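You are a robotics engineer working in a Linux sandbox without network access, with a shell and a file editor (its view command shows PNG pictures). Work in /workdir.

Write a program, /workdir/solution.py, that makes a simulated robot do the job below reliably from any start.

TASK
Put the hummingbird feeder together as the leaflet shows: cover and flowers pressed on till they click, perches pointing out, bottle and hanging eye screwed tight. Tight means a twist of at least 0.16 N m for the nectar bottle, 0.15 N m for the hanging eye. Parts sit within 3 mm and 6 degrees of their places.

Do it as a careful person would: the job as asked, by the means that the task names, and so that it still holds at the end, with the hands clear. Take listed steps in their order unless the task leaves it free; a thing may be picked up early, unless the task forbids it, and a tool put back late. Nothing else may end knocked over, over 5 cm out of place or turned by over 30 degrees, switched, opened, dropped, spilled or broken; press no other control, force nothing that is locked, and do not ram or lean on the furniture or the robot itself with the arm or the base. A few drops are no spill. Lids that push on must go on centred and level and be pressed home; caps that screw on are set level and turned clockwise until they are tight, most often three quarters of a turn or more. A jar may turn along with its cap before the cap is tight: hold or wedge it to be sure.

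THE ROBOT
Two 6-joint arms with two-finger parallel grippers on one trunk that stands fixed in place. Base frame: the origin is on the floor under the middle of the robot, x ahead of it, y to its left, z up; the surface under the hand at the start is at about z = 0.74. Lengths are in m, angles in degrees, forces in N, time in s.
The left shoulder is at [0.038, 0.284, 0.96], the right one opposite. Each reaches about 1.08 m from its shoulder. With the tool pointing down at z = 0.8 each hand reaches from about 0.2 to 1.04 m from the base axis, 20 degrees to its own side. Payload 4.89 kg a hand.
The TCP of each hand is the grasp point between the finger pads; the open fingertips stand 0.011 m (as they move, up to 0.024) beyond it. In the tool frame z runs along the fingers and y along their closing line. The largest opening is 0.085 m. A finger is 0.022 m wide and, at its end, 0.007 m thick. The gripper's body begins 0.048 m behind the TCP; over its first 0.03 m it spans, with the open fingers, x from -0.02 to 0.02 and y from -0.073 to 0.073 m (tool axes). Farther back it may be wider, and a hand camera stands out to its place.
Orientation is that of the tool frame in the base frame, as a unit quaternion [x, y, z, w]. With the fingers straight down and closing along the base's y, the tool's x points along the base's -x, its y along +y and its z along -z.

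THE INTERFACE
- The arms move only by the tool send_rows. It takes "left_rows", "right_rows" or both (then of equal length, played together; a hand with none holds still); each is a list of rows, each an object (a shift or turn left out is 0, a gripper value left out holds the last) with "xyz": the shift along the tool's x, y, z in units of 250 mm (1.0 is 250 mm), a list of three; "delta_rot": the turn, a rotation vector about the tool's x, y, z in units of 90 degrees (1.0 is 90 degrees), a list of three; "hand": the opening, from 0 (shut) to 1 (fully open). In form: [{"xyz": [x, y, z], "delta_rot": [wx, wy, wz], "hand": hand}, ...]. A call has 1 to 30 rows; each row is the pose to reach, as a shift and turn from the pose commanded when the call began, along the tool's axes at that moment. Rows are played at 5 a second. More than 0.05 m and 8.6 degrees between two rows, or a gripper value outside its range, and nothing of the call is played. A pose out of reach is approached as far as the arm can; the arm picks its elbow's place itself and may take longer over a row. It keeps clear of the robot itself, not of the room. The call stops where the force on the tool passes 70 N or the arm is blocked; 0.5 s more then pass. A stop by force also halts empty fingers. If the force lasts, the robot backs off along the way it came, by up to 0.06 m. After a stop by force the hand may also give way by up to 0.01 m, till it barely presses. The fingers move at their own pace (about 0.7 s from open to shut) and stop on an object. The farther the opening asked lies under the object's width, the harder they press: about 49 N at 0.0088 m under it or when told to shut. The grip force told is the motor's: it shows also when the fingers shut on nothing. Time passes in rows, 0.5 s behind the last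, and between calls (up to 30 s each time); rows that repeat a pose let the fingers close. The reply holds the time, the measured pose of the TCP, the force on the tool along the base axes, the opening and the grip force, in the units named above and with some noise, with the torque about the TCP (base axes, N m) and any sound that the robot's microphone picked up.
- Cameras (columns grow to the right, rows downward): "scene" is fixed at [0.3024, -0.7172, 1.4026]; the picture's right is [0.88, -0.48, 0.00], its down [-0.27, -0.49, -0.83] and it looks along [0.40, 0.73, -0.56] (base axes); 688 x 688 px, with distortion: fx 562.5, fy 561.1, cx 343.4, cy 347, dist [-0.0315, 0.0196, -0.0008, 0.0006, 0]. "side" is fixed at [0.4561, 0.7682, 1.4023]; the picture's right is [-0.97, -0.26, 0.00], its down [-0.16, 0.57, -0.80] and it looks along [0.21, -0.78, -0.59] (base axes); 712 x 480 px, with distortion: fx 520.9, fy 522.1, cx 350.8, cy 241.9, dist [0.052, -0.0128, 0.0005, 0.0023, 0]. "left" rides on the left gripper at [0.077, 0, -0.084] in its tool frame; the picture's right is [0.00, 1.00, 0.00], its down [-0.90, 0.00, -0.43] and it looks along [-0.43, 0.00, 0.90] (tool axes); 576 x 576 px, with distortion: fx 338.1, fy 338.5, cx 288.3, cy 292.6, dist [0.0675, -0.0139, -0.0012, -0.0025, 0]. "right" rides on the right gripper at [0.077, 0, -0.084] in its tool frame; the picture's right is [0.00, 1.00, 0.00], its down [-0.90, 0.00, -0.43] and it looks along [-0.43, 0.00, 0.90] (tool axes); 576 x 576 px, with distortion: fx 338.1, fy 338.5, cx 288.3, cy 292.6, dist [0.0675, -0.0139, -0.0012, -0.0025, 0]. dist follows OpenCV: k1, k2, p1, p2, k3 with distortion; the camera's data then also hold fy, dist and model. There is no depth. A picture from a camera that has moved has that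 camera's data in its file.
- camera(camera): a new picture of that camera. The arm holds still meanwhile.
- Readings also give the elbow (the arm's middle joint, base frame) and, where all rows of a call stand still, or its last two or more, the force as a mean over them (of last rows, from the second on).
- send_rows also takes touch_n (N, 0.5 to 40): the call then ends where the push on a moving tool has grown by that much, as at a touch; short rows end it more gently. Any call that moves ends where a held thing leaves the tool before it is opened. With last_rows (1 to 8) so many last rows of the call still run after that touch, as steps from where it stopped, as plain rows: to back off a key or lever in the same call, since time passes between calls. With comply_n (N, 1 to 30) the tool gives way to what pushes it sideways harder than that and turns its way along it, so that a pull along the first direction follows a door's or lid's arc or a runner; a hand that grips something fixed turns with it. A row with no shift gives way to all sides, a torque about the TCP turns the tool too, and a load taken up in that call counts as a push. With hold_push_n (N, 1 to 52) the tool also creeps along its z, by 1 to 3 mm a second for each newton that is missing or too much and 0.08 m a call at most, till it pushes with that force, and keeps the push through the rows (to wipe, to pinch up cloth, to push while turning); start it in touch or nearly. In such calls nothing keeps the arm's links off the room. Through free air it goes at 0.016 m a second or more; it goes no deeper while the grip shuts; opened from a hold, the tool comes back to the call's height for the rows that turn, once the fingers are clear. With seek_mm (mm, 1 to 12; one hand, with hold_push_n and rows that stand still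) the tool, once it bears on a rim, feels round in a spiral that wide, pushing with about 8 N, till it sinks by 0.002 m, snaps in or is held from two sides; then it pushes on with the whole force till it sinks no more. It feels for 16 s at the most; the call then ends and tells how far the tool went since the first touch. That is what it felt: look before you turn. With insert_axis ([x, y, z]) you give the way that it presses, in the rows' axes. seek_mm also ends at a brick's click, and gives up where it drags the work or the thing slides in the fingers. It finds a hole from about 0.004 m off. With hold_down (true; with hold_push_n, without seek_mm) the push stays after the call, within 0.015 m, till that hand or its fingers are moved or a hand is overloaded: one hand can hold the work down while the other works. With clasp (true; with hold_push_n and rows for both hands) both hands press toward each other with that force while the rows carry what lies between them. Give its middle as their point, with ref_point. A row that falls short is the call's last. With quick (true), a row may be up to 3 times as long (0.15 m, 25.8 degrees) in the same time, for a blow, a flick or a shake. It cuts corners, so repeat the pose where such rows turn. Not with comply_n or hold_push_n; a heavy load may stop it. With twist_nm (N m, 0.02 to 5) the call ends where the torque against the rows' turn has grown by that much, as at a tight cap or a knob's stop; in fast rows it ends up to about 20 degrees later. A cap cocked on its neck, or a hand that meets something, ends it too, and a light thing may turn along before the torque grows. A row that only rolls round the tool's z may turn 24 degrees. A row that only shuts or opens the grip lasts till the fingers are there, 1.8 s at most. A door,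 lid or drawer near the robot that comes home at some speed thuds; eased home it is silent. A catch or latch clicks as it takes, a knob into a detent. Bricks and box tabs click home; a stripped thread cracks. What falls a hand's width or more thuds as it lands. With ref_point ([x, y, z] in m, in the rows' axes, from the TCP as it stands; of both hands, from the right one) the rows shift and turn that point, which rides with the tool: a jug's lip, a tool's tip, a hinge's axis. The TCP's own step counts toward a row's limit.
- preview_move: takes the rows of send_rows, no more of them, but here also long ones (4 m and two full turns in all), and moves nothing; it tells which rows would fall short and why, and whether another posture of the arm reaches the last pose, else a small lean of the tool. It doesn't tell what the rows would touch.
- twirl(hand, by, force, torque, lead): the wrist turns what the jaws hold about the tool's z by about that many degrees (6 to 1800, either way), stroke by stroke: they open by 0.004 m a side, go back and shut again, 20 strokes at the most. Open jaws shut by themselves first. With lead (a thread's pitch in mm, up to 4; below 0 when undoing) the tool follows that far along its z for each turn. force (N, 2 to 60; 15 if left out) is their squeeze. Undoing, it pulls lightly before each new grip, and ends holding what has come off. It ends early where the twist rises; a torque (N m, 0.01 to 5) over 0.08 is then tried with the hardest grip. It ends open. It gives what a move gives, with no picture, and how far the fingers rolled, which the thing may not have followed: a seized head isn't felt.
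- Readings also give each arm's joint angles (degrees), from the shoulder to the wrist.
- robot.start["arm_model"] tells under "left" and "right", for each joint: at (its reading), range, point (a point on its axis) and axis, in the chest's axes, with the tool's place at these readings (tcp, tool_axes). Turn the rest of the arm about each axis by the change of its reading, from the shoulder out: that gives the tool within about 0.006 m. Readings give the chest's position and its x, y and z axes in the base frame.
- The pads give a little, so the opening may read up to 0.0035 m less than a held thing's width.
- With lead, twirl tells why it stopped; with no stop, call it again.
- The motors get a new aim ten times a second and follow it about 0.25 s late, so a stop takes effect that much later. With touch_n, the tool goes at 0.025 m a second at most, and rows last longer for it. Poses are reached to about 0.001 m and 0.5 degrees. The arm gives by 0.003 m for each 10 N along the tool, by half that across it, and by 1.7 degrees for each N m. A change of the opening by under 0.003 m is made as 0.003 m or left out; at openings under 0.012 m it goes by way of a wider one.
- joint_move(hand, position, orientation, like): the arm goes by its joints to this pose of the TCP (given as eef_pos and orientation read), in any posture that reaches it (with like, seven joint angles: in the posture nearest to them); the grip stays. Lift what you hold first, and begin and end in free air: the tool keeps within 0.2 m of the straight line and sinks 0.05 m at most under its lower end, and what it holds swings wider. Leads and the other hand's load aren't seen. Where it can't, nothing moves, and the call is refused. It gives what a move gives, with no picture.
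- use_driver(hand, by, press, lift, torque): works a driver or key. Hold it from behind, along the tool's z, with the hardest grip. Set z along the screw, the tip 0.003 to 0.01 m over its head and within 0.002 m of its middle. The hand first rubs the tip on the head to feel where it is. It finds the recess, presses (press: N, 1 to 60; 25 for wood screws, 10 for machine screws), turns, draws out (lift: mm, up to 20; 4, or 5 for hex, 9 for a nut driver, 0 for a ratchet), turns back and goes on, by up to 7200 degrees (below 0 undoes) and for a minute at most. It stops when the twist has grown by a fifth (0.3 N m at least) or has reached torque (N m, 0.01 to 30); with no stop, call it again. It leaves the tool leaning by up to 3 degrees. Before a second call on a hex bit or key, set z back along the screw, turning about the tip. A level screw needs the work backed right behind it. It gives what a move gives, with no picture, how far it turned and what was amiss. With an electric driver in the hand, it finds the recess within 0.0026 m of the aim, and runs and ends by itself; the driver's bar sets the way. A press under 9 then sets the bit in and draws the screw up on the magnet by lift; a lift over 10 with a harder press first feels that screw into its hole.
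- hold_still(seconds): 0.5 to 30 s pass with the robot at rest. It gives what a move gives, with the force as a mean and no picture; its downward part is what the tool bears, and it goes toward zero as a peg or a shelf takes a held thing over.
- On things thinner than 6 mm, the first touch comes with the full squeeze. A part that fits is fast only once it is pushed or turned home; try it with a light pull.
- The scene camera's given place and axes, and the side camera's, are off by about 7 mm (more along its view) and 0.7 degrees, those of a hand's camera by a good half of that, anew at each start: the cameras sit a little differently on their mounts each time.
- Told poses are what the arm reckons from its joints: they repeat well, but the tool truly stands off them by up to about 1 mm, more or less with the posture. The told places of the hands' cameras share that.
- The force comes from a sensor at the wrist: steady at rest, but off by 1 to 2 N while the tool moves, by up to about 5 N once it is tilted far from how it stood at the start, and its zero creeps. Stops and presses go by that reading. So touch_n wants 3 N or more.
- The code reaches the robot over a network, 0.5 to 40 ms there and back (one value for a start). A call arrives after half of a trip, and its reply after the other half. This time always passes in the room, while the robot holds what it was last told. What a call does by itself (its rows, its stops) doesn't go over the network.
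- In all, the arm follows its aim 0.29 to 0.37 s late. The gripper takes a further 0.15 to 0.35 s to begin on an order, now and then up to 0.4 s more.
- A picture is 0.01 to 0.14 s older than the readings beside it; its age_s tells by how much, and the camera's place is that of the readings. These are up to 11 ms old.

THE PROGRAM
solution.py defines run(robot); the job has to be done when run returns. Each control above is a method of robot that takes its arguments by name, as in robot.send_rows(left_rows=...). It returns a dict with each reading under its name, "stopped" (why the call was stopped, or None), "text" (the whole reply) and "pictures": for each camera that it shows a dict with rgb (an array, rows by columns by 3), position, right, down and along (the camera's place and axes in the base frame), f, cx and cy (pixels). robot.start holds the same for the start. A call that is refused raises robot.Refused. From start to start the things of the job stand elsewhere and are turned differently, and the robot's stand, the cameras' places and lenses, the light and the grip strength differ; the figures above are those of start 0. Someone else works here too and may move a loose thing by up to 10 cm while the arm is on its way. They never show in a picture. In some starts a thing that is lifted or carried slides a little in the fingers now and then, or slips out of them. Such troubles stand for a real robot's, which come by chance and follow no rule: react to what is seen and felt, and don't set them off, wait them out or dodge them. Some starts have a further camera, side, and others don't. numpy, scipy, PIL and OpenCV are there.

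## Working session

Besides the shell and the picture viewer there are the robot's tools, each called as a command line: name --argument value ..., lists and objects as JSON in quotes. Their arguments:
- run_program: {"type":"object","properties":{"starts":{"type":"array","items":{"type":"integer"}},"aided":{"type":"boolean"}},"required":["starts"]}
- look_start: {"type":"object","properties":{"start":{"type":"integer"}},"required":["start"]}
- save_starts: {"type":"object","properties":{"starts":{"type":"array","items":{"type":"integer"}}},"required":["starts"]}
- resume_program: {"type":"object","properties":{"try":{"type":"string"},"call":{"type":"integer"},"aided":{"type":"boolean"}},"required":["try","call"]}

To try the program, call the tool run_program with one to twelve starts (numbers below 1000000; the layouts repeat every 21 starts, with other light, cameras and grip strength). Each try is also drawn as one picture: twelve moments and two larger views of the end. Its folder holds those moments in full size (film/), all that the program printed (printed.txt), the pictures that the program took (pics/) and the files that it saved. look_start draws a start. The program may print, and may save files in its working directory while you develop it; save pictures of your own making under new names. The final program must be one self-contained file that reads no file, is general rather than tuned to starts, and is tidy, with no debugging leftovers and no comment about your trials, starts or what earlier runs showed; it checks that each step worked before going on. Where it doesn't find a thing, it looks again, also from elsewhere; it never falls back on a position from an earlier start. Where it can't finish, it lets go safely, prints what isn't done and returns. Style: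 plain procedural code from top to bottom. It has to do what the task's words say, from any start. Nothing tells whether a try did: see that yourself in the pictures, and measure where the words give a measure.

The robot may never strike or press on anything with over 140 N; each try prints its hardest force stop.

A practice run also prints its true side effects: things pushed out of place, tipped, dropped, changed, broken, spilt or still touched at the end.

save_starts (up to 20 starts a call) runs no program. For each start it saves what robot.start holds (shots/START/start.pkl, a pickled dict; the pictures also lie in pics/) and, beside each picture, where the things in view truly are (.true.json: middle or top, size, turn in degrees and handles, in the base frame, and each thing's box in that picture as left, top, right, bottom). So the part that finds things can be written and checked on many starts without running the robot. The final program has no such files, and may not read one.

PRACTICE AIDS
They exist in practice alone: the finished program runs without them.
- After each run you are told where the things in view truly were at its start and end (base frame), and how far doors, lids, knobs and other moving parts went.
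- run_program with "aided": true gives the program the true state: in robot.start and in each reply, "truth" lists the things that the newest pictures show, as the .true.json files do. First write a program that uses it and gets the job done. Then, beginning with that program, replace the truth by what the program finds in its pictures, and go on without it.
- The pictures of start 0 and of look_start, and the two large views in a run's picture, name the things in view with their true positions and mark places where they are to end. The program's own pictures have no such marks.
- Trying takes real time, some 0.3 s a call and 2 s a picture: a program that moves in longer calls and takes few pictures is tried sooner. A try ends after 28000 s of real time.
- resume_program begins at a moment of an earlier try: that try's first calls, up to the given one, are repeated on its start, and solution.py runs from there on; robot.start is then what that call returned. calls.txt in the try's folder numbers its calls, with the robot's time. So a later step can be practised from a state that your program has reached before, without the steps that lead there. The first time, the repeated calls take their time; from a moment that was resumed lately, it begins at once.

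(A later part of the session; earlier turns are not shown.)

```bash
cd /workdir; cat src/e_do.py; cat dbg.py; cat lg.sh build.sh
```

```text
# ---------------------------------------------------------------- picking and placing

def take(hand, thing, width):
    """Shuts the fingers on a thing, gently on the thin moat, and tells whether they hold it."""
    opening = set_fingers(hand, width - 5 if thing["kind"] == "moat" else 0)
    if not max(width - 4, 0.8) < opening < width + 3.5:
        return False
    thing["grip"], thing["width"] = inv(tool_of(hand)) @ thing["pose"], opening
    held[hand], world["slipped"] = thing, False
    return True


def release(hand, play=8):
    set_fingers(hand, held[hand]["width"] + play)
    del held.pop(hand)["grip"]


def still_held(hand):
    """Whether the hand holds its part. One that has slipped out is looked for."""
    if hand in held and (world["slipped"] or opening_of(hand) < max(held[hand]["width"] - 3.5, 0.8)):
        thing = held.pop(hand)
        forget(thing)
        move(hand, shift(z=shortfall(hand, tool_of(hand))) @ tool_of(hand))
        look_round(np.r_[thing["pose"][:2, 3], TABLE])
    return hand in held


def measure_grip(hand, views, slack=0.05):
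    """Measures how a part sits in the fingers. It may have slid down and swung between the pads, and be off by slack."""
    thing, tool = held[hand], tool_of(hand)
    sideways = np.cross(tool[:3, 1], UP) / norm(np.cross(tool[:3, 1], UP))
    axes = np.c_[sideways, tool[:3, 1], np.cross(sideways, tool[:3, 1])]
    pivot = placed(tool, (fingertip(thing["width"]) - 6) * UP)
    pose = fit(views, thing["kind"], thing["pose"], (slack, 0.3 + slack, 4, 0.1 + slack, 1.5, 1 + slack), axes, pivot)
    thing["pose"], thing["grip"] = pose, inv(tool) @ pose


def pick(kind, goals, count=1):
    """Picks up a loose part so that it can be put at one of the goals. Gives the hand that holds it, or None.

    A part that lies too far off or too awkwardly for that is carried to a free spot instead.
    """
    choice = find(kind, count)
    plan = plan_pick(choice, HANDS, goals)
    if plan is None:
        goals = []
        plan = plan_pick(choice, HANDS, goals)
    if plan is None:
        for thing in choice:
            forget(thing)
            look_round(middle_of(kind, thing["pose"]))
        return None
    for _ in range(4):
        hand, thing, pinch, opening = plan
        aimed = thing["pose"] @ pinch["pose"]
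        if not travel(hand, backed(aimed, 68), opening):
            return None
        views = [look(hand)]
        if not follow(thing, views):
            return None
        take_stock(views)
        plan = plan_pick([thing], [hand], goals, aimed)
        if plan is None:
            return None
        pinch, opening = plan[2:]
        tool = thing["pose"] @ pinch["pose"]
        if norm(tool[:3, 3] - aimed[:3, 3]) < 20 and norm(turn_of(inv(aimed) @ tool)) < 25:
            break
    else:
        return None
    send(hand, between(tool_of(hand), backed(tool, 62)) + [backed(tool, 45), backed(tool, 32), backed(tool, 32)], opening)
    move(hand, tool, step=4.0, touch_n=8)
    if norm(tool_of(hand)[:3, 3] - tool[:3, 3]) > 3 or not take(hand, thing, pinch["width"]):
        set_fingers(hand, opening)
        move(hand, backed(tool, 68))
        return None
    thing["lay"] = -thing["pose"][2, :3]
    move(hand, shift(z=25) @ tool, step=10.0)
    if not goals:
        put_down(hand)
    if not still_held(hand):
        return None
    return hand_over(hand) if pinch["low"] else hand


def hand_over(giver):
    """Passes a part to the other hand, which takes it by its top. Gives that hand, or None."""
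    taker, thing = OTHER[giver], held[giver]
    for _ in range(3):
        meeting = plan_meeting(giver, thing, inv(thing["grip"]), thing["width"])
        if meeting is None:
            break
        pinch, pose = meeting
        opening = pinch["width"] + 18
        travel(giver, pose @ inv(thing["grip"]))
        if not still_held(giver):
            return None
        travel(taker, thing["pose"] @ pinch["pose"] @ shift(z=-100), opening, alone=False)
        move(taker, thing["pose"] @ pinch["pose"] @ shift(z=-60))
        measure_grip(giver, [look(taker), look(giver)], 2)
        tool = thing["pose"] @ pinch["pose"]
        move(taker, tool @ shift(z=-45))
        arrived = move(taker, tool, step=5.0, touch_n=8)
        if arrived and opening_of(giver) > thing["width"] - 3.5:
            del held[giver]
            grip, width = thing["grip"], thing["width"]
            if take(taker, thing, pinch["width"]):
                set_fingers(giver, width + 12)
                move(giver, tool_of(giver) @ shift(z=-80), step=20.0)
                if not still_held(taker):
                    return None
                measure_grip(taker, [look(taker)], 1)
                return taker
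            held[giver], thing["grip"] = thing, grip
            set_fingers(taker, opening)
        move(taker, tool @ shift(z=-80))
        if not still_held(giver):
            return None
    put_down(giver)
    return None


def lower(hand, goal, height, step):
    """Lowers the held part from a height till it touches or is a little past the goal. Gives its height over the goal."""
    thing = held[hand]
    end = shift(*goal[:3, 3] - thing["pose"][:3, 3]) @ tool_of(hand)
    send(hand, [shift(z=z) @ end for z in np.arange(height, -4, -step)], touch_n=4)
    return thing["pose"][2, 3] - goal[2, 3]


def leave(hand):
    """Lets go and lifts the open hand off."""
    release(hand)
    move(hand, shift(z=45) @ tool_of(hand), step=15.0)


def put_down(hand, goals=None):
    """Sets the held part down at one of the goals, or on a free spot, as it lay before or upright."""
    thing = held[hand]
    if goals is None:
        spot = free_spot(thing, 110)
        goals = [lying(thing["kind"], down, yaw, spot, TABLE) for down in (thing["lay"], -UP) for yaw in ALL_ROUND]
    k = plan_place(hand, thing, thing["grip"], thing["width"], goals)[1]
    goal = goals[k or 0]
    travel(hand, shift(z=15) @ goal @ inv(thing["grip"]))
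    if still_held(hand):
        lower(hand, goal, 13, 2.0)
        leave(hand)


def foundation():
    """The basin, with its cover once that is on."""
    return find("base" if "base" in world["kinds"] else "basin")[-1]


def open_seats(kind):
    """The seats that are still empty, with every turn that the part may have in them."""
    seats = [seat for seat in SEATS[kind]
             if all(norm(seat[:3, 3] - thing["seat"][:3, 3]) > 5 for thing in mounted(kind))]
    yaws = {"perch": [0], "cover": [0, 90, 180, 270]}.get(kind, ALL_ROUND)
    return [seat @ turn(z=yaw) for seat in seats for yaw in yaws]


def insert(hand):
    """Lowers the held part into its seat, aiming a little beside it in turn if it meets the rim. Gives the seat, or None.

    The eye sinks only a little, so it first feels for the top of the stud, well beside its hole.
    """
    thing = held[hand]
    kind = thing["kind"]
    rim, free = ENTRY[kind]
    seats, felt = open_seats(kind), rim
    pace = 2.0 if kind in ("cover", "bottle") else 1.2
    beside = [(0, 4.5)] if kind == "eye" else []
    for nudge in beside + [(0, 0), (0, 0), (1, 0), (-1, 0), (0, 1), (0, -1), (2, 0), (-2, 0), (1, 1), (-1, -1), (1, -1), (-1, 1)]:
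        base = foundation()
        k = plan_place(hand, thing, thing["grip"], thing["width"], [base["pose"] @ seat for seat in seats])[1]
        if k is None:
            return None
        seat, tool = seats[k], base["pose"] @ seats[k] @ inv(thing["grip"])
        spot = (0, -0.25) if kind in ("flower", "perch") else (0, -0.45)
        travel(hand, facing(hand, shift(*-tool[:3, 3]) @ tool, base["pose"][:3, 3] + 30 * UP, 190, spot))
        if not still_held(hand):
            return None
        views = [look(hand)]
        measure_grip(hand, views)
        if not follow(base, views):
            if not still_held(hand) or not loose(base["kind"]):
                return None
            continue
        ahead = np.cross(tool[:3, 1], UP)
        goal = shift(*pace * (nudge[0] * ahead + nudge[1] * tool[:3, 1])) @ base["pose"] @ seat
        if travel(hand, shift(z=rim + 9) @ goal @ inv(thing["grip"])):
            height = lower(hand, goal, rim + 7, 1.2)
            if nudge in beside:
                felt = np.clip(height, rim - 3, rim + 5)
            elif height < felt - 0.55 * (rim - free):
                return seat if still_held(hand) else None
        move(hand, shift(z=20) @ tool_of(hand), step=10.0)
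        if not still_held(hand):
            return None
    return None


# ---------------------------------------------------------------- pressing and screwing

def press_home(hand, kind, pose):
    """Presses a part with the fingertips till it clicks. Tells whether it is home."""
    opening, height = (46, 12) if kind == "cover" else (0, 22.3)
    tools = [pose @ shift(z=height + fingertip(opening)) @ turn(z=yaw) @ DOWN for yaw in ALL_ROUND]
    tools.sort(key=lambda tool: norm(turn_of(inv(tool_of(hand)) @ tool)))
    tool = next((tool for tool in tools if arm_angles(hand, tool) is not None), None)
    if tool is None or not travel(hand, shift(z=22) @ tool, opening):
        return False
    rest = load_on(hand)
    send(hand, [shift(z=z) @ tool for z in np.arange(20, -4, -2.0)], touch_n=5)
    depth = 0.0
    while not world["clicked"] and (load_on(hand) - rest)[0] < 50 and depth < 34 and tool_of(hand)[2, 3] > tool[2, 3] - 3:
        depth += 4
        if not send(hand, [shift(z=-4) @ tool_of(hand)] * 2):
            break
    home = abs(tool_of(hand)[2, 3] - tool[2, 3]) < 3 and (world["clicked"] or (load_on(hand) - rest)[0] > 48)
    move(hand, shift(z=depth / 2 + 40) @ tool_of(hand), step=15.0)
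    return home


def bear_down(hand, force, rest):
    """Sets the downward push; the arm is the spring."""
    for _ in range(4):
        missing = force - (load_on(hand) - rest)[0]
        if abs(missing) > 3:
            send(hand, [shift(z=-missing / 2.3) @ tool_of(hand)] * 2)


def screw_by(hand, angle, pitch, **options):
    """Turns the held part clockwise about its axis and follows its thread."""
    tool, axis = tool_of(hand), held[hand]["pose"][:3, 3]
    turns = list(np.linspace(0, angle, int(np.ceil(abs(angle) / 8)) + 1)[1:]) + [angle]
    return send(hand, [shift(z=-pitch * a / 360) @ about(axis, turn(z=-a)) @ tool for a in turns], **options)


def tighten(hand, rest):
    """Turns on in small steps, under a growing push, till the twist is enough. Gives the twist that was reached."""
    twist = 0.0
    for force in range(28, 42):
        if twist < TIGHT:
            bear_down(hand, force, rest)
            screw_by(hand, 2.5, 0)
            twist = max(twist, (load_on(hand) - rest)[1])
    return twist


def regrip(hand):
    """Lets go of the part that is being screwed on, rolls the wrist back and takes it again from straight above."""
    thing = held[hand]
    kind = thing["kind"]
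    (width, height), (_, stroke, clear, _) = PINCHES[kind][0][:2], THREADS[kind]
    release(hand, clear - thing["width"])
    foot = np.r_[thing["pose"][:2, 3], max(thing["pose"][2, 3], TABLE + SEATS[kind][0][2, 3])]
    thing["pose"] = shift(*foot) @ turn_onto(thing["pose"][:3, 2], UP) @ shift(*-thing["pose"][:3, 3]) @ thing["pose"]
    tool = tool_of(hand)
    level = shift(*foot + (height + fingertip(width)) * UP) @ turn_onto(tool[:3, 2], -UP) @ shift(*-tool[:3, 3]) @ tool
    send(hand, between(tool, level) + [level @ turn(z=-a) for a in np.r_[np.linspace(0, stroke, 11), stroke]])
    if not take(hand, thing, width):
        set_fingers(hand, clear)
        raise RuntimeError(f"the {kind} can't be gripped again")


def screw_tight(hand):
    """Screws the held part on, stroke by stroke. The push keeps the feeder from turning along. Tells whether it is tight.

    A part that binds at once sits askew: it is turned back out.
    """
    pitch, _, _, most = THREADS[held[hand]["kind"]]
    turned = 0.0
    while turned < most:
        rest, roll = load_on(hand), angles_of(hand)[5]
        bear_down(hand, 20, rest)
        ran_free = screw_by(hand, np.clip(roll + 125, 8, 230), pitch, twist_nm=0.08)
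        binds = not ran_free or (load_on(hand) - rest)[1] > 0.1
        twist = tighten(hand, rest) if binds else 0.0
        turned += roll - angles_of(hand)[5]
        bear_down(hand, 3, rest)
        if twist > 0.18:
            if turned < 120:
                screw_by(hand, -turned - 10, pitch)
            return turned >= 120
        if angles_of(hand)[5] < -60:
            regrip(hand)
    return False


# ---------------------------------------------------------------- the steps

def seat_likeness(views, thing):
    return likeness(views, thing["kind"], fit(views, thing["kind"], thing["pose"], (1, 1, 0.5, 3, 3, 20)))


def inspect(hand):
    """Looks at the feeder from as many sides as it takes to see all that was pushed on. What is gone is looked for."""
    views, doubtful = [], mounted("flower") + mounted("perch") + mounted("moat")
    distance, spot = (280, (0, 0)) if mounted("bottle") else (220, (0, -0.23))
    for yaw in (0, 140, -140, 70, -70):
        base = foundation()
        views += look_at(hand, base["pose"][:3, 3] + 30 * UP, distance, yaw, spot)
        if not follow(base, views):
            views = []
        doubtful = [thing for thing in doubtful if seat_likeness(views[-1:], thing)[0] < 0.5]
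        if not doubtful:
            return
    for thing in doubtful:
        if seat_likeness(views, thing)[1] > 0.8:
            forget(thing)
    look_round(foundation()["pose"][:3, 3])


def site_basin():
    """Stands the basin where both arms reach it and the perches will have room."""
    for _ in range(6):
        basin = foundation()
        spot = free_spot(basin, 150)
        if norm(spot - basin["pose"][:2, 3]) < 25:
            return
        goals = [shift(*spot, TABLE) @ turn(z=yaw) for yaw in ALL_ROUND]
        hand = pick("basin", goals)
        if hand:
            put_down(hand, goals)
            views = look_at(hand, np.r_[spot, TABLE], 260)
            take_stock(views)
    raise RuntimeError("the basin can't be stood where there is room")


def turn_basin_frame():
    """The basin is round: its frame is turned so that the perches will point where there is most room."""
    basin = foundation()
    others = cKDTree(np.vstack(obstacles(basin))[:, :2])
    bars = np.vstack([placed(seat, SKIN["perch"]) for seat in SEATS["perch"]])
    basin["pose"] = max((shift(*basin["pose"][:3, 3]) @ turn(z=yaw) for yaw in range(0, 90, 10)),
                        key=lambda pose: others.query(placed(pose, bars)[:, :2])[0].min())


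def join_cover(hand, cover):
    """From now on the basin and its cover are one thing, the base, provided that a picture shows them so."""
    base, kinds = foundation(), world["kinds"]
    base["kind"], base["pose"] = "base", cover["pose"] @ inv(SEATS["cover"][0])
    world["kinds"] = kinds - {"basin", "cover"} | {"base"}
    if not follow(base, look_at(hand, base["pose"][:3, 3], 220)) and not loose("base"):
        world["kinds"] = kinds


def mount(kind):
    """One go at fetching a part and fixing it in its seat."""
    if kind == "cover":
        site_basin()
        turn_basin_frame()
    goals = [foundation()["pose"] @ seat for seat in open_seats(kind)]
    hand = pick(kind, goals, missing().count(kind))
    if hand is None:
        return
    thing, world["clicked"] = held[hand], False
    seat = insert(hand)
    if seat is None or kind in THREADS and not screw_tight(hand):
        if hand in held:
            put_down(hand)
        return
    leave(hand)
    thing["seat"] = seat @ SAG if kind == "perch" else seat
    thing["pose"] = foundation()["pose"] @ thing["seat"]
    if kind in ("cover", "flower") and not any(press_home(hand, kind, thing["pose"]) for _ in range(2)):
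        forget(thing)
        look_round(np.r_[thing["pose"][:2, 3], TABLE])
    elif kind == "cover":
        forget(thing)
        join_cover(hand, thing)
    else:
        inspect(hand)


def begin(robot):
    things.clear()
    held.clear()
    chest = shift(*1000 * np.array(robot.start["chest position"]))
    chest[:3, :3] = np.array(robot.start["chest axes"]).T
    world.update({"robot": robot, "reply": robot.start, "chest": chest, "arms": {}, "clicked": False, "slipped": False,
                  "kinds": set(SHAPES) - {"base"}, "mount error": {hand: np.eye(4) for hand in HANDS}})
    world["mount"] = inv(tool_of("left")) @ camera_pose(robot.start["pictures"]["left"])
    for hand in HANDS:
        model = robot.start["arm_model"][hand]
        arm = {name: np.delete(np.array(model[name], float), 2, axis=0) for name in ("at", "range", "point", "axis")}
        arm["point"] *= 1000
        arm["axis"] /= norm(arm["axis"], axis=1, keepdims=True)
        arm["tool"] = shift(*1000 * np.array(model["tcp"]))
        arm["tool"][:3, :3] = np.array(model["tool_axes"]).T
        world["arms"][hand] = arm


def run(robot):
    begin(robot)
    try:
        views = survey()
        for hand in HANDS:
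            take_stock([view for view in views if view["hand"] == hand], ["red"])
        for hand in reversed(HANDS):
            calibrate(hand)
        things.clear()
        take_stock(views)
        for kind in SEATS:
            find(kind, len(SEATS[kind]))
        site_basin()
        for hand in HANDS:
            calibrate(hand)
        for _ in range(40):
            if missing():
                mount(missing()[0])
    except (RuntimeError, robot.Refused) as trouble:
        print(f"Stopped: {trouble}.")
        for hand in list(held):
            put_down(hand)
    print(f"Not mounted: {', '.join(missing())}." if missing() else "The feeder is put together.")
    for hand in HANDS:
        park(hand)


# ================================================================ debugging harness
import pickle, time, copy, traceback
DBG = {"n": 0, "depth": 0, "views": [], "calls": [], "states": {}, "truth": {}, "t0": time.process_time()}
np.set_printoptions(precision=1, suppress=True, linewidth=200)
NAMES = {'nectar basin': 'basin', 'feeder cover': 'cover', 'feeding flower': 'flower', 'perch': 'perch', 'nectar bottle': 'bottle',
         'ant moat': 'moat', 'hanging eye': 'eye', 'flower holder': 'flower holder', 'bottle holder': 'bottle holder'}


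def say(*a):
    print(f"[{DBG['n']}|{world['reply']['clock']:.0f}s]" + " " * DBG["depth"], *a)


def brief(x):
    if isinstance(x, dict) and "kind" in x:
        return f"<{x['kind']} {middle_of(x['kind'], x['pose'])} z{np.round(x['pose'][:3, 2], 2).tolist()}>"
    if isinstance(x, dict) and "width" in x:
        return f"pinch(w{x['width']:.0f} low{int(x['low'])} l{x['lean']:.0f})"
    if isinstance(x, np.ndarray):
        return str(x[:3, 3]) if x.shape == (4, 4) else str(x)
    if isinstance(x, (list, tuple)):
        return "(" + " ".join(brief(y) for y in x) + ")" if len(x) <= 4 and not (x and isinstance(x[0], dict) and "rgb" in x[0]) and not (x and isinstance(x[0], np.ndarray)) else f"#{len(x)}"
    if isinstance(x, float):
        return f"{x:.2f}"
    return str(x)


def versus(thing):
    kind = thing["kind"]
    truth = [t for t in DBG["truth"] if NAMES.get(t["name"]) == ("basin" if kind == "base" else kind)]
    if not truth:
        return ""
    mine = placed(thing["pose"], 14 * UP) if kind == "base" else middle_of(kind, thing["pose"])
    t = min(truth, key=lambda t: norm(np.array(t["centre"]) * 1000 - mine))
    return f" err{mine - np.array(t['centre']) * 1000} tilt{t['tilt']} yaw{t['yaw']}"


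class Spy:
    def __init__(self, robot):
        self.robot, self.start, self.Refused = robot, robot.start, robot.Refused

    def __getattr__(self, name):
        def call(**kw):
            reply = getattr(self.robot, name)(**kw)
            DBG["n"] += 1
            if reply.get("truth"):
                DBG["truth"] = reply["truth"]
            if name == "camera":
                hand = kw["camera"]
                DBG["views"].append({"n": DBG["n"], "hand": hand, "tool": tool_of(hand) if hand in HANDS else None, "opening": opening_of(hand) if hand in HANDS else None,
                                     "truth": reply.get("truth"), "things": copy.deepcopy(things), "error": copy.deepcopy(world["mount error"]),
                                     "kinds": set(world["kinds"]), "stack": [f.name for f in traceback.extract_stack()[-14:-2] if f.name not in ("inner", "<listcomp>")]})
            else:
                DBG["calls"].append({"n": DBG["n"], "kw": kw, "reply": {k: v for k, v in reply.items() if k not in ("pictures", "truth")}})
                notes = [l for l in reply["text"].splitlines() if not l.startswith(("left_", "right_", "clock", "chest"))]
                if (reply["stopped"] and "touch_n" not in kw and "twist_nm" not in kw) or any("heard" in l for l in notes):
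                    say("   !!", reply["stopped"], [l for l in notes if "heard" in l])
            return reply
        return call


def trace(name, before=False, after=None):
    plain = globals()[name]

    def inner(*a, **k):
        if before:
            say(name, *map(brief, a))
            DBG["depth"] += 1
        try:
            out = plain(*a, **k)
        finally:
            DBG["depth"] -= before
        say(("/" + name) if before else name + " " + " ".join(map(brief, a)), "->", brief(out), after(*a) if after else "")
        return out
    globals()[name] = inner


def snapshot():
    DBG["states"][DBG["n"]] = copy.deepcopy(({k: v for k, v in world.items() if k not in ("robot", "reply")}, things, held))


def listing(*a):
    return "".join(f"\n        {brief(t)} {t.get('score', 0):.2f}{versus(t)}" for t in things)


for name in ("pick", "hand_over", "put_down", "insert", "press_home", "screw_tight", "inspect", "site_basin", "survey", "look_round"):
    trace(name, True)
trace("calibrate", True, lambda h: f"{world['mount error'][h][:3, 3]} {np.round(turn_of(world['mount error'][h]), 2).tolist()}")
plain_plan = plan_pick


def plan_pick(choice, hands, goals, near=None):
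    t = time.process_time()
    plan = plain_plan(choice, hands, goals, near)
    if near is None or plan is None:
        say("plan_pick", len(choice), len(goals), brief(plan), f"{time.process_time() - t:.1f}s")
    return plan


trace("follow", False, lambda t, v: f"like{np.round(likeness(v, t['kind'], t['pose']), 2).tolist()}" + versus(t))
trace("take", False, lambda h, t, w: f"opening {opening_of(h):.1f}")
trace("add", False, lambda t: f"{t['score']:.2f}" + versus(t))
trace("forget")
trace("lower", False, lambda h, *a: f"load{np.round(load_on(h), 2).tolist()}")
trace("screw_by", False, lambda h, *a: f"load{np.round(load_on(h), 3).tolist()} z{tool_of(h)[2, 3]:.1f} roll{angles_of(h)[5]:.0f}")
plain_measure = measure_grip


def measure_grip(hand, views, *a):
    old = held[hand]["grip"]
    plain_measure(hand, views, *a)
    t = held[hand]
    say("measure_grip", t["kind"], "moved", middle_of(t["kind"], t["grip"]) - middle_of(t["kind"], old), turn_of(t["grip"] @ inv(old)),
        np.round(likeness(views, t["kind"], t["pose"]), 2).tolist(), versus(t))


plain_mount, plain_run, plain_begin = mount, run, begin


def mount(kind):
    snapshot()
    say("=== MOUNT", kind, f"cpu {time.process_time() - DBG['t0']:.0f}", listing() if kind == "cover" else "")
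    plain_mount(kind)


def run(robot):
    try:
        plain_run(Spy(robot))
        say("end", f"cpu {time.process_time() - DBG['t0']:.0f}")
    finally:
        pickle.dump({k: DBG[k] for k in ("views", "calls", "states")} | {"start": {k: v for k, v in robot.start.items()}}, open("meta.pkl", "wb"))


plain_sits = seat_likeness


def seat_likeness(views, thing):
    like = plain_sits(views, thing)
    if like[1] > 0.1 and like[0] < 0.65:
        say("sits", brief(thing), np.round(like, 2).tolist())
    return like
#!/bin/bash
# lg.sh run start [from-call] [to-call]: the trace, shortened
f=/workdir/runs/$(printf %03d $1)_start$2/printed.txt
awk -v a=${3:-0} -v b=${4:-99999} '{ if (match($0,/^\[[0-9]+/)) n=substr($0,2,RLENGTH-1)+0; if (n>=a && n<=b) print }' $f | grep -v -e '^        <' -e '/pick -> [lr]' -e '/survey' -e '/look_round' -e '/put_down' -e '\] *pick ' -e '\] *insert ' -e '\] *press_home ' -e '\] *inspect' -e '/inspect' -e '\] *calibrate' | sed -E 's/ z\[-?0\.0[0-9]?, -?0\.0[0-9]?, 1\.0\]//g; s/ #1 / /; s/ tilt0//; s/ yaw-?[0-9.]+//; s/ +/ /g; s/\[ /[/g; s/ \]/]/g; s/np\.float64//g' | cut -c1-170
#!/bin/bash
# build.sh [extra files]: joins the sources into solution.py
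cd /workdir; cat src/a_shapes.py src/b_arm.py src/c_see.py src/d_plan.py src/e_do.py > core.py; cat core.py "$@" > solution.py
```

run_program --starts '[1,2,3,4]' --aided true

```text
start 1: the program ran to its end; ended at 4964 s after 2889 calls; force stops 0; side effects: none; picture: runs/026_start1/film.png
truly, at the start (base frame, m): nectar basin middle [0.874, -0.023, 0.754], turned -148.0 degrees; perch middle [0.752, 0.176, 0.754], turned -101.0 degrees; perch middle [0.719, 0.085, 0.754], turned 73.0 degrees; perch middle [0.696, 0.309, 0.754], turned 69.0 degrees; perch middle [0.723, 0.394, 0.754], turned -18.0 degrees; ant moat middle [0.929, -0.337, 0.748], turned 45.0 degrees; feeder cover middle [0.909, 0.184, 0.754], turned 25.0 degrees; feeding flower middle [0.813, -0.21, 0.751], turned 52.0 degrees; feeding flower middle [0.588, -0.19, 0.751], turned 48.0 degrees; feeding flower middle [0.992, -0.071, 0.751], turned 20.0 degrees; feeding flower middle [0.819, -0.277, 0.751], turned -98.0 degrees; nectar bottle middle [0.71, -0.035, 0.768], turned -119.0 degrees; hanging eye middle [0.847, -0.152, 0.747], turned 68.0 degrees; flower holder middle [0.755, -0.215, 0.747], turned -90.0 degrees; bottle holder middle [0.94, -0.16, 0.753], turned -90.0 degrees
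truly, at the end (base frame, m): nectar basin middle [0.565, 0.151, 0.754], turned -130.0 degrees; perch middle [0.516, 0.226, 0.772], turned 123.0 degrees; perch middle [0.639, 0.2, 0.772], turned 33.0 degrees; perch middle [0.491, 0.102, 0.772], turned -147.0 degrees; perch middle [0.614, 0.077, 0.772], turned -57.0 degrees; ant moat middle [0.565, 0.151, 0.892], turned 85.0 degrees; feeder cover middle [0.565, 0.151, 0.773], turned 33.0 degrees; feeding flower middle [0.527, 0.126, 0.775], turned 78.0 degrees; feeding flower middle [0.602, 0.176, 0.775], turned 79.0 degrees; feeding flower middle [0.54, 0.189, 0.775], turned -40.0 degrees; feeding flower middle [0.589, 0.114, 0.775], turned -67.0 degrees; nectar bottle middle [0.565, 0.151, 0.834], turned 76.0 degrees; hanging eye middle [0.638, -0.058, 0.762], turned 135.0 degrees
d <base [565.8 150.9 763.5] z[0.0, 0.0, 1.0]> -> True 0.98 err[ 0.8 -0.1  0. ] tilt0 yaw-130.0
[2860|4908s]  /look_round -> None 
[2860|4908s]  follow <base [565.8 151.2 763.5] z[0.0, 0.0, 1.0]> #1 -> False like[0.0, 0.0] err[0.8 0.2 0. ] tilt0 yaw-130.0
[2862|4912s]  measure_grip eye moved [-0.  -0.  -0.3] [ 0.  -0.4  0. ] [0.89, 0.81]  err[ 1.2 -0.6 -5. ] tilt6 yaw153.0
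[2862|4912s]  forget <base [565.8 150.9 763.5] z[0.0, 0.0, 1.0]> -> None 
[2862|4912s]  look_round [565.8 150.9 763.5]
[2866|4918s]   add <base [565.8 151.  763.5] z[0.0, 0.0, 1.0]> -> True 0.97 err[0.8 0.  0. ] tilt0 yaw-130.0
[2866|4918s]  /look_round -> None 
[2866|4918s]  follow <base [565.8 150.9 763.5] z[0.0, 0.0, 1.0]> #1 -> False like[0.0, 0.0] err[ 0.8 -0.1  0. ] tilt0 yaw-130.0
[2868|4922s]  measure_grip eye moved [-0.1  0.1  0.8] [-0.  -0.1  0. ] [0.89, 0.81]  err[ 0.9 -1.4 -5.6] tilt6 yaw153.0
[2868|4922s]  forget <base [565.8 151.  763.5] z[0.0, 0.0, 1.0]> -> None 
[2868|4922s]  look_round [565.8 151.  763.5]
[2872|4927s]   add <base [565.9 151.1 763.5] z[0.0, 0.0, 1.0]> -> True 0.97 err[0.9 0.1 0. ] tilt0 yaw-130.0
[2872|4927s]  /look_round -> None 
[2872|4927s]  follow <base [565.8 151.  763.5] z[0.0, 0.0, 1.0]> #1 -> False like[0.0, 0.0] err[0.8 0.  0. ] tilt0 yaw-130.0
[2874|4932s]  measure_grip eye moved [-0.   0.1  0.3] [-0.  -0.1  0. ] [0.86, 0.81]  err[ 1.  -0.5 -6. ] tilt6 yaw153.0
[2874|4932s]  forget <base [565.9 151.1 763.5] z[0.0, 0.0, 1.0]> -> None 
[2874|4932s]  look_round [565.9 151.1 763.5]
[2878|4937s]   add <base [566.  151.3 763.5] z[0.0, 0.0, 1.0]> -> True 0.97 err[1.  0.3 0. ] tilt0 yaw-130.0
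[2878|4937s]  /look_round -> None 
[2878|4937s]  follow <base [565.9 151.1 763.5] z[0.0, 0.0, 1.0]> #1 -> False like[0.0, 0.0] err[0.9 0.1 0. ] tilt0 yaw-130.0
[2880|4941s]  measure_grip eye moved [ 0.   0.  -0.8] [-0.  -0.4  0. ] [0.84, 0.81]  err[ 1.7 -0.4 -5.5] tilt6 yaw153.0
[2880|4941s]  forget <base [566.  151.3 763.5] z[0.0, 0.0, 1.0]> -> None 
[2880|4941s]  look_round [566.  151.3 763.5]
[2884|4947s]   add <base [565.8 151.2 763.5] z[0.0, 0.0, 1.0]> -> True 0.97 err[0.8 0.2 0. ] tilt0 yaw-130.0
[2884|4947s]  /look_round -> None 
[2884|4947s]  follow <base [566.  151.3 763.5] z[0.0, 0.0, 1.0]> #1 -> False like[0.0, 0.0] err[1.  0.3 0. ] tilt0 yaw-130.0
[2884|4947s] /insert -> None 
[2884|4947s] put_down left
[2886|4955s]  lower left [640.6 -60.8 740.4] 13 2.00 -> -2.66 load[0.9, 0.02]
[2888|4958s] /put_down -> None 
Not mounted: eye.
[2889|4964s] end cpu 537

start 2: the program ran to its end; ended at 4751 s after 2753 calls; force stops 0; side effects: none; picture: runs/026_start2/film.png
truly, at the start (base frame, m): nectar basin middle [0.878, -0.037, 0.754], turned -88.0 degrees; perch middle [0.591, 0.003, 0.754], turned -26.0 degrees; perch middle [0.808, 0.291, 0.754], turned -175.0 degrees; perch middle [0.553, 0.25, 0.754], turned -68.0 degrees; perch middle [0.614, 0.131, 0.754], turned -71.0 degrees; ant moat middle [0.877, -0.417, 0.748], turned -170.0 degrees; feeder cover middle [0.831, 0.155, 0.754], turned -79.0 degrees; feeding flower middle [0.829, -0.253, 0.751], turned -64.0 degrees; feeding flower middle [0.782, 0.031, 0.751], turned -56.0 degrees; feeding flower middle [0.696, 0.039, 0.751], turned -143.0 degrees; feeding flower middle [0.774, -0.444, 0.751], turned 145.0 degrees; nectar bottle middle [0.999, -0.17, 0.768], turned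 -5.0 degrees; hanging eye middle [0.839, -0.172, 0.747], turned 81.0 degrees; flower holder middle [0.755, -0.265, 0.747], turned -90.0 degrees; bottle holder middle [0.937, -0.211, 0.753], turned -85.0 degrees
truly, at the end (base frame, m): nectar basin middle [0.567, -0.171, 0.754], turned -80.0 degrees; perch middle [0.607, -0.251, 0.772], turned -63.0 degrees; perch middle [0.527, -0.092, 0.772], turned 117.0 degrees; perch middle [0.646, -0.131, 0.772], turned 27.0 degrees; perch middle [0.488, -0.212, 0.772], turned -153.0 degrees; ant moat middle [0.567, -0.171, 0.892], turned -145.0 degrees; feeder cover middle [0.567, -0.171, 0.773], turned -153.0 degrees; feeding flower middle [0.587, -0.212, 0.775], turned -105.0 degrees; feeding flower middle [0.546, -0.131, 0.775], turned -60.0 degrees; feeding flower middle [0.607, -0.151, 0.775], turned -162.0 degrees; feeding flower middle [0.527, -0.192, 0.775], turned 171.0 degrees; nectar bottle middle [0.567, -0.171, 0.834], turned -95.0 degrees; hanging eye middle [0.638, 0.011, 0.762], turned 150.0 degrees
3 -0.4  0. ] tilt0 yaw-80.0
[2724|4696s]  /look_round -> None 
[2724|4696s]  follow <base [ 566.8 -171.3  763.5] z[0.0, 0.0, 1.0]> #1 -> False like[0.0, 0.0] err[-0.2 -0.3  0. ] tilt0 yaw-80.0
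[2726|4700s]  measure_grip eye moved [-0.   0.2  0.5] [-0.  -0.2  0. ] [0.95, 0.81]  err[ 1.1 -0.8 -5.1] tilt4 yaw132.0
[2726|4700s]  forget <base [ 566.7 -171.4  763.5] z[0.0, 0.0, 1.0]> -> None 
[2726|4700s]  look_round [ 566.7 -171.4  763.5]
[2730|4705s]   add <base [ 567.  -171.4  763.5] z[0.0, 0.0, 1.0]> -> True 0.98 err[-0.  -0.4  0. ] tilt0 yaw-80.0
[2730|4705s]  /look_round -> None 
[2730|4705s]  follow <base [ 566.7 -171.4  763.5] z[0.0, 0.0, 1.0]> #1 -> False like[0.0, 0.0] err[-0.3 -0.4  0. ] tilt0 yaw-80.0
[2732|4710s]  measure_grip eye moved [-0.   0.1 -0.2] [-0.  -0.3  0. ] [0.91, 0.81]  err[ 0.4 -1.1 -5.3] tilt4 yaw132.0
[2732|4710s]  forget <base [ 567.  -171.4  763.5] z[0.0, 0.0, 1.0]> -> None 
[2732|4710s]  look_round [ 567.  -171.4  763.5]
[2736|4716s]   add <base [ 566.7 -171.2  763.5] z[0.0, 0.0, 1.0]> -> True 0.98 err[-0.3 -0.2  0. ] tilt0 yaw-80.0
[2736|4716s]  /look_round -> None 
[2736|4716s]  follow <base [ 567.  -171.4  763.5] z[0.0, 0.0, 1.0]> #1 -> False like[0.0, 0.0] err[-0.  -0.4  0. ] tilt0 yaw-80.0
[2738|4720s]  measure_grip eye moved [-0.  -0.2 -0.1] [ 0.  -0.3  0. ] [0.88, 0.81]  err[ 0.3 -0.4 -5.5] tilt5 yaw132.0
[2738|4720s]  forget <base [ 566.7 -171.2  763.5] z[0.0, 0.0, 1.0]> -> None 
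[2738|4720s]  look_round [ 566.7 -171.2  763.5]
[2742|4725s]   add <base [ 566.8 -171.5  763.5] z[0.0, 0.0, 1.0]> -> True 0.98 err[-0.2 -0.5  0. ] tilt0 yaw-80.0
[2742|4725s]  /look_round -> None 
[2742|4725s]  follow <base [ 566.7 -171.2  763.5] z[0.0, 0.0, 1.0]> #1 -> False like[0.0, 0.0] err[-0.3 -0.2  0. ] tilt0 yaw-80.0
[2744|4730s]  measure_grip eye moved [-0.   0.3  0.2] [-0.  -0.1  0. ] [0.9, 0.81]  err[ 0.9 -0.4 -5. ] tilt5 yaw132.0
[2744|4730s]  forget <base [ 566.8 -171.5  763.5] z[0.0, 0.0, 1.0]> -> None 
[2744|4730s]  look_round [ 566.8 -171.5  763.5]
[2748|4735s]   add <base [ 566.9 -171.2  763.5] z[0.0, 0.0, 1.0]> -> True 0.99 err[-0.1 -0.2  0. ] tilt0 yaw-80.0
[2748|4735s]  /look_round -> None 
[2748|4735s]  follow <base [ 566.8 -171.5  763.5] z[0.0, 0.0, 1.0]> #1 -> False like[0.0, 0.0] err[-0.2 -0.5  0. ] tilt0 yaw-80.0
[2748|4735s] /insert -> None 
[2748|4735s] put_down left
[2750|4743s]  lower left [640.5   9.7 740.2] 13 2.00 -> -3.28 load[-0.3, -0.02]
[2752|4746s] /put_down -> None 
Not mounted: eye.
[2753|4750s] end cpu 640

start 3: the program ran to its end; ended at 99 s after 58 calls; force stops 0; side effects: none; picture: runs/026_start3/film.png
truly, at the start (base frame, m): nectar basin middle [0.919, -0.015, 0.754], turned -82.0 degrees; perch middle [0.777, 0.427, 0.754], turned -35.0 degrees; perch middle [0.718, -0.017, 0.754], turned -41.0 degrees; perch middle [0.647, 0.255, 0.754], turned -164.0 degrees; perch middle [0.868, 0.419, 0.754], turned -5.0 degrees; ant moat middle [0.884, -0.325, 0.748], turned 166.0 degrees; feeder cover middle [0.806, 0.231, 0.754], turned -74.0 degrees; feeding flower middle [0.74, 0.104, 0.751], turned 35.0 degrees; feeding flower middle [0.67, -0.268, 0.751], turned -147.0 degrees; feeding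 flower middle [0.668, 0.083, 0.751], turned 80.0 degrees; feeding flower middle [0.808, -0.019, 0.751], turned 169.0 degrees; nectar bottle middle [0.604, -0.281, 0.768], turned 10.0 degrees; hanging eye middle [0.838, -0.157, 0.747], turned 137.0 degrees; flower holder middle [0.755, -0.215, 0.747], turned -90.0 degrees
truly, at the end (base frame, m): nectar basin middle [0.919, -0.015, 0.754], turned -82.0 degrees; perch middle [0.777, 0.427, 0.754], turned -35.0 degrees; perch middle [0.718, -0.017, 0.754], turned -41.0 degrees; perch middle [0.647, 0.255, 0.754], turned -164.0 degrees; perch middle [0.868, 0.419, 0.754], turned -5.0 degrees; ant moat middle [0.884, -0.325, 0.748], turned 166.0 degrees; feeder cover middle [0.806, 0.231, 0.754], turned -74.0 degrees; feeding flower middle [0.74, 0.104, 0.751], turned 35.0 degrees; feeding flower middle [0.67, -0.268, 0.751], turned -147.0 degrees; feeding flower middle [0.668, 0.083, 0.751], turned 80.0 degrees; feeding flower middle [0.808, -0.019, 0.751], turned 169.0 degrees; nectar bottle middle [0.604, -0.281, 0.768], turned 10.0 degrees; hanging eye middle [0.838, -0.157, 0.747], turned 137.0 degrees
[0|0s] survey
[18|25s] /survey -> #8 
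[18|25s] add <basin [919.2 -14.2 754. ] z[-0.0, -0.0, 1.0]> -> True 1.04 err[ 0.2  0.8 -0. ] tilt0 yaw-82.0
[18|25s] add <cover [807.2 231.7 754. ] z[-0.0, 0.0, 1.0]> -> True 0.91 err[ 1.2  0.7 -0. ] tilt0 yaw-74.0
[18|25s] forget <cover [807.2 231.7 754. ] z[-0.0, 0.0, 1.0]> -> None 
[18|25s] add <moat [ 893.7 -324.6  748.2] z[0.0, 0.0, -1.0]> -> True 0.86 err[9.7 0.4 0.2] tilt0 yaw166.0
[18|25s] calibrate right
[30|44s]  forget <cover [805.2 221.1 754. ] z[-0.0, 0.0, 1.0]> -> None 
[30|44s]  add <perch [649.2 257.8 754. ] z[-0.0, -0.0, 1.0]> -> True 0.69 err[ 2.2  2.8 -0. ] tilt0 yaw-164.0
[30|44s]  add <perch [772.9 424.4 754. ] z[0.0, 0.0, 1.0]> -> True 0.88 err[-4.1 -2.6 -0. ] tilt0 yaw-35.0
[30|44s]  add <flower [736.6 114.3 751.3] z[0.2, 0.63, 0.75]> -> True 0.83 err[-3.4 10.3  0.3] tilt0 yaw35.0
[43|68s]  forget <perch [649.2 257.8 754. ] z[-0.0, -0.0, 1.0]> -> None 
[56|91s]  forget <perch [649.2 258.4 754. ] z[-0.0, -0.0, 1.0]> -> None 
Stopped: the right camera's pictures don't agree.
Not mounted: cover, flower, flower, flower, flower, perch, perch, perch, perch, bottle, moat, eye.
[58|99s] end cpu 8

start 4: the program ran to its end; ended at 1128 s after 595 calls; force stops 0; side effects: none; picture: runs/026_start4/film.png
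truly, at the start (base frame, m): nectar basin middle [0.698, 0.033, 0.754], turned -106.0 degrees; perch middle [0.723, 0.335, 0.754], turned 62.0 degrees; perch middle [0.82, 0.39, 0.754], turned 34.0 degrees; perch middle [0.829, 0.088, 0.754], turned -77.0 degrees; perch middle [0.721, 0.249, 0.754], turned 82.0 degrees; ant moat middle [0.773, -0.373, 0.748], turned -24.0 degrees; feeder cover middle [0.869, 0.229, 0.754], turned 175.0 degrees; feeding flower middle [0.849, -0.155, 0.751], turned -61.0 degrees; feeding flower middle [0.904, 0.09, 0.751], turned 154.0 degrees; feeding flower middle [0.914, -0.034, 0.751], turned 53.0 degrees; feeding flower middle [0.852, -0.045, 0.751], turned 76.0 degrees; nectar bottle middle [0.784, -0.276, 0.768], turned -3.0 degrees; hanging eye middle [0.836, -0.231, 0.747], turned -10.0 degrees; flower holder middle [0.713, -0.209, 0.747], turned -78.0 degrees
truly, at the end (base frame, m): nectar basin middle [0.635, 0.022, 0.754], turned -105.0 degrees; perch middle [0.663, 0.107, 0.772], turned 72.0 degrees; perch middle [0.607, -0.062, 0.772], turned -108.0 degrees; perch middle [0.719, -0.006, 0.772], turned -18.0 degrees; perch middle [0.55, 0.05, 0.772], turned 162.0 degrees; ant moat middle [0.635, 0.022, 0.892], turned 28.0 degrees; feeder cover middle [0.635, 0.022, 0.773], turned 162.0 degrees; feeding flower middle [0.592, 0.037, 0.775], turned -45.0 degrees; feeding flower middle [0.678, 0.008, 0.775], turned -43.0 degrees; feeding flower middle [0.621, -0.02, 0.775], turned -105.0 degrees; feeding flower middle [0.649, 0.065, 0.775], turned 98.0 degrees; nectar bottle middle [0.635, 0.022, 0.834], turned 34.0 degrees; hanging eye middle [0.707, 0.051, 0.762], turned 45.0 degrees
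0, 1.0]> pinch(w8 low0 l0) 24) 0.1s
[561|1062s]  follow <eye [ 568.1 -188.6  759.1] z[-0.0, 0.0, 1.0]> #1 -> True like[0.85, 1.0] err[ 1.1 -0.6 -2.9] tilt0 yaw-45.0
[564|1068s]  take left <eye [ 568.1 -188.6  759.1] z[-0.0, 0.0, 1.0]> 8 -> True opening 7.3
[565|1069s] /pick -> left 
[565|1069s] insert left
[567|1072s]  measure_grip eye moved [-0.   0.2  0.8] [-0.  -0.4  0. ] [0.97, 0.81]  err[ 1.2 -0.4 -3.2] tilt1 yaw-34.0
[567|1072s]  forget <base [634.7  21.4 763.5] z[0.0, 0.0, 1.0]> -> None 
[567|1072s]  look_round [634.7  21.4 763.5]
[571|1077s]   add <base [634.7  21.4 763.5] z[0.0, -0.0, 1.0]> -> True 0.98 err[0.7 0.4 0. ] tilt0 yaw-105.0
[571|1077s]  /look_round -> None 
[571|1077s]  follow <base [634.7  21.4 763.5] z[0.0, 0.0, 1.0]> #1 -> False like[0.0, 0.0] err[0.7 0.4 0. ] tilt0 yaw-105.0
[573|1081s]  measure_grip eye moved [0.2 0.1 7.7] [-0.   1.4  0.1] [0.86, 0.92]  err[ 2.9 -1.5 -7.8] tilt5 yaw-33.0
[573|1081s]  forget <base [634.7  21.4 763.5] z[0.0, -0.0, 1.0]> -> None 
[573|1081s]  look_round [634.7  21.4 763.5]
[577|1086s]   add <base [634.7  21.3 763.5] z[0.0, -0.0, 1.0]> -> True 0.98 err[0.7 0.3 0. ] tilt0 yaw-105.0
[577|1086s]  /look_round -> None 
[577|1086s]  follow <base [634.7  21.4 763.5] z[0.0, -0.0, 1.0]> #1 -> False like[0.0, 0.0] err[0.7 0.4 0. ] tilt0 yaw-105.0
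[579|1091s]  measure_grip eye moved [0.5 0.2 4. ] [-0.   1.5 -0.1] [0.78, 0.97]  err[  4.1  -2.  -11.3] tilt6 yaw-33.0
[579|1091s]  forget <base [634.7  21.3 763.5] z[0.0, -0.0, 1.0]> -> None 
[579|1091s]  look_round [634.7  21.3 763.5]
[583|1096s]   add <base [634.7  21.3 763.5] z[0.0, 0.0, 1.0]> -> True 0.99 err[0.7 0.3 0. ] tilt0 yaw-105.0
[583|1096s]  /look_round -> None 
[583|1096s]  follow <base [634.7  21.3 763.5] z[0.0, -0.0, 1.0]> #1 -> False like[0.0, 0.0] err[0.7 0.3 0. ] tilt0 yaw-105.0
[585|1102s]  measure_grip eye moved [ 0.2  0.  -0.1] [0.  0.6 0.1] [0.79, 0.97]  err[  4.9  -1.9 -11.2] tilt4 yaw-33.0
[585|1102s]  follow <base [634.6  21.2 763.5] z[0.0, 0.0, 1.0]> #1 -> True like[0.98, 0.31] err[0.6 0.2 0. ] tilt0 yaw-105.0
[587|1108s]  lower left [635.6  20.6 888. ] 16 1.20 -> -1.24 load[2.2, 0.01]
[587|1108s] /insert -> [  0.   0. 148.] 
[587|1108s] screw_tight left
[589|1114s]  screw_by left 116.10 1.00 -> True load[19.7, 0.02] z945.7 roll-126
[591|1115s]     !! None ['heard: thud']
[593|1122s]  take left <eye [636.5  19.7 910.1] z[0.0, -0.0, 1.0]> 8 -> False opening 0.0
Stopped: the eye can't be gripped again.
Not mounted: eye.
[595|1128s] end cpu 87
```

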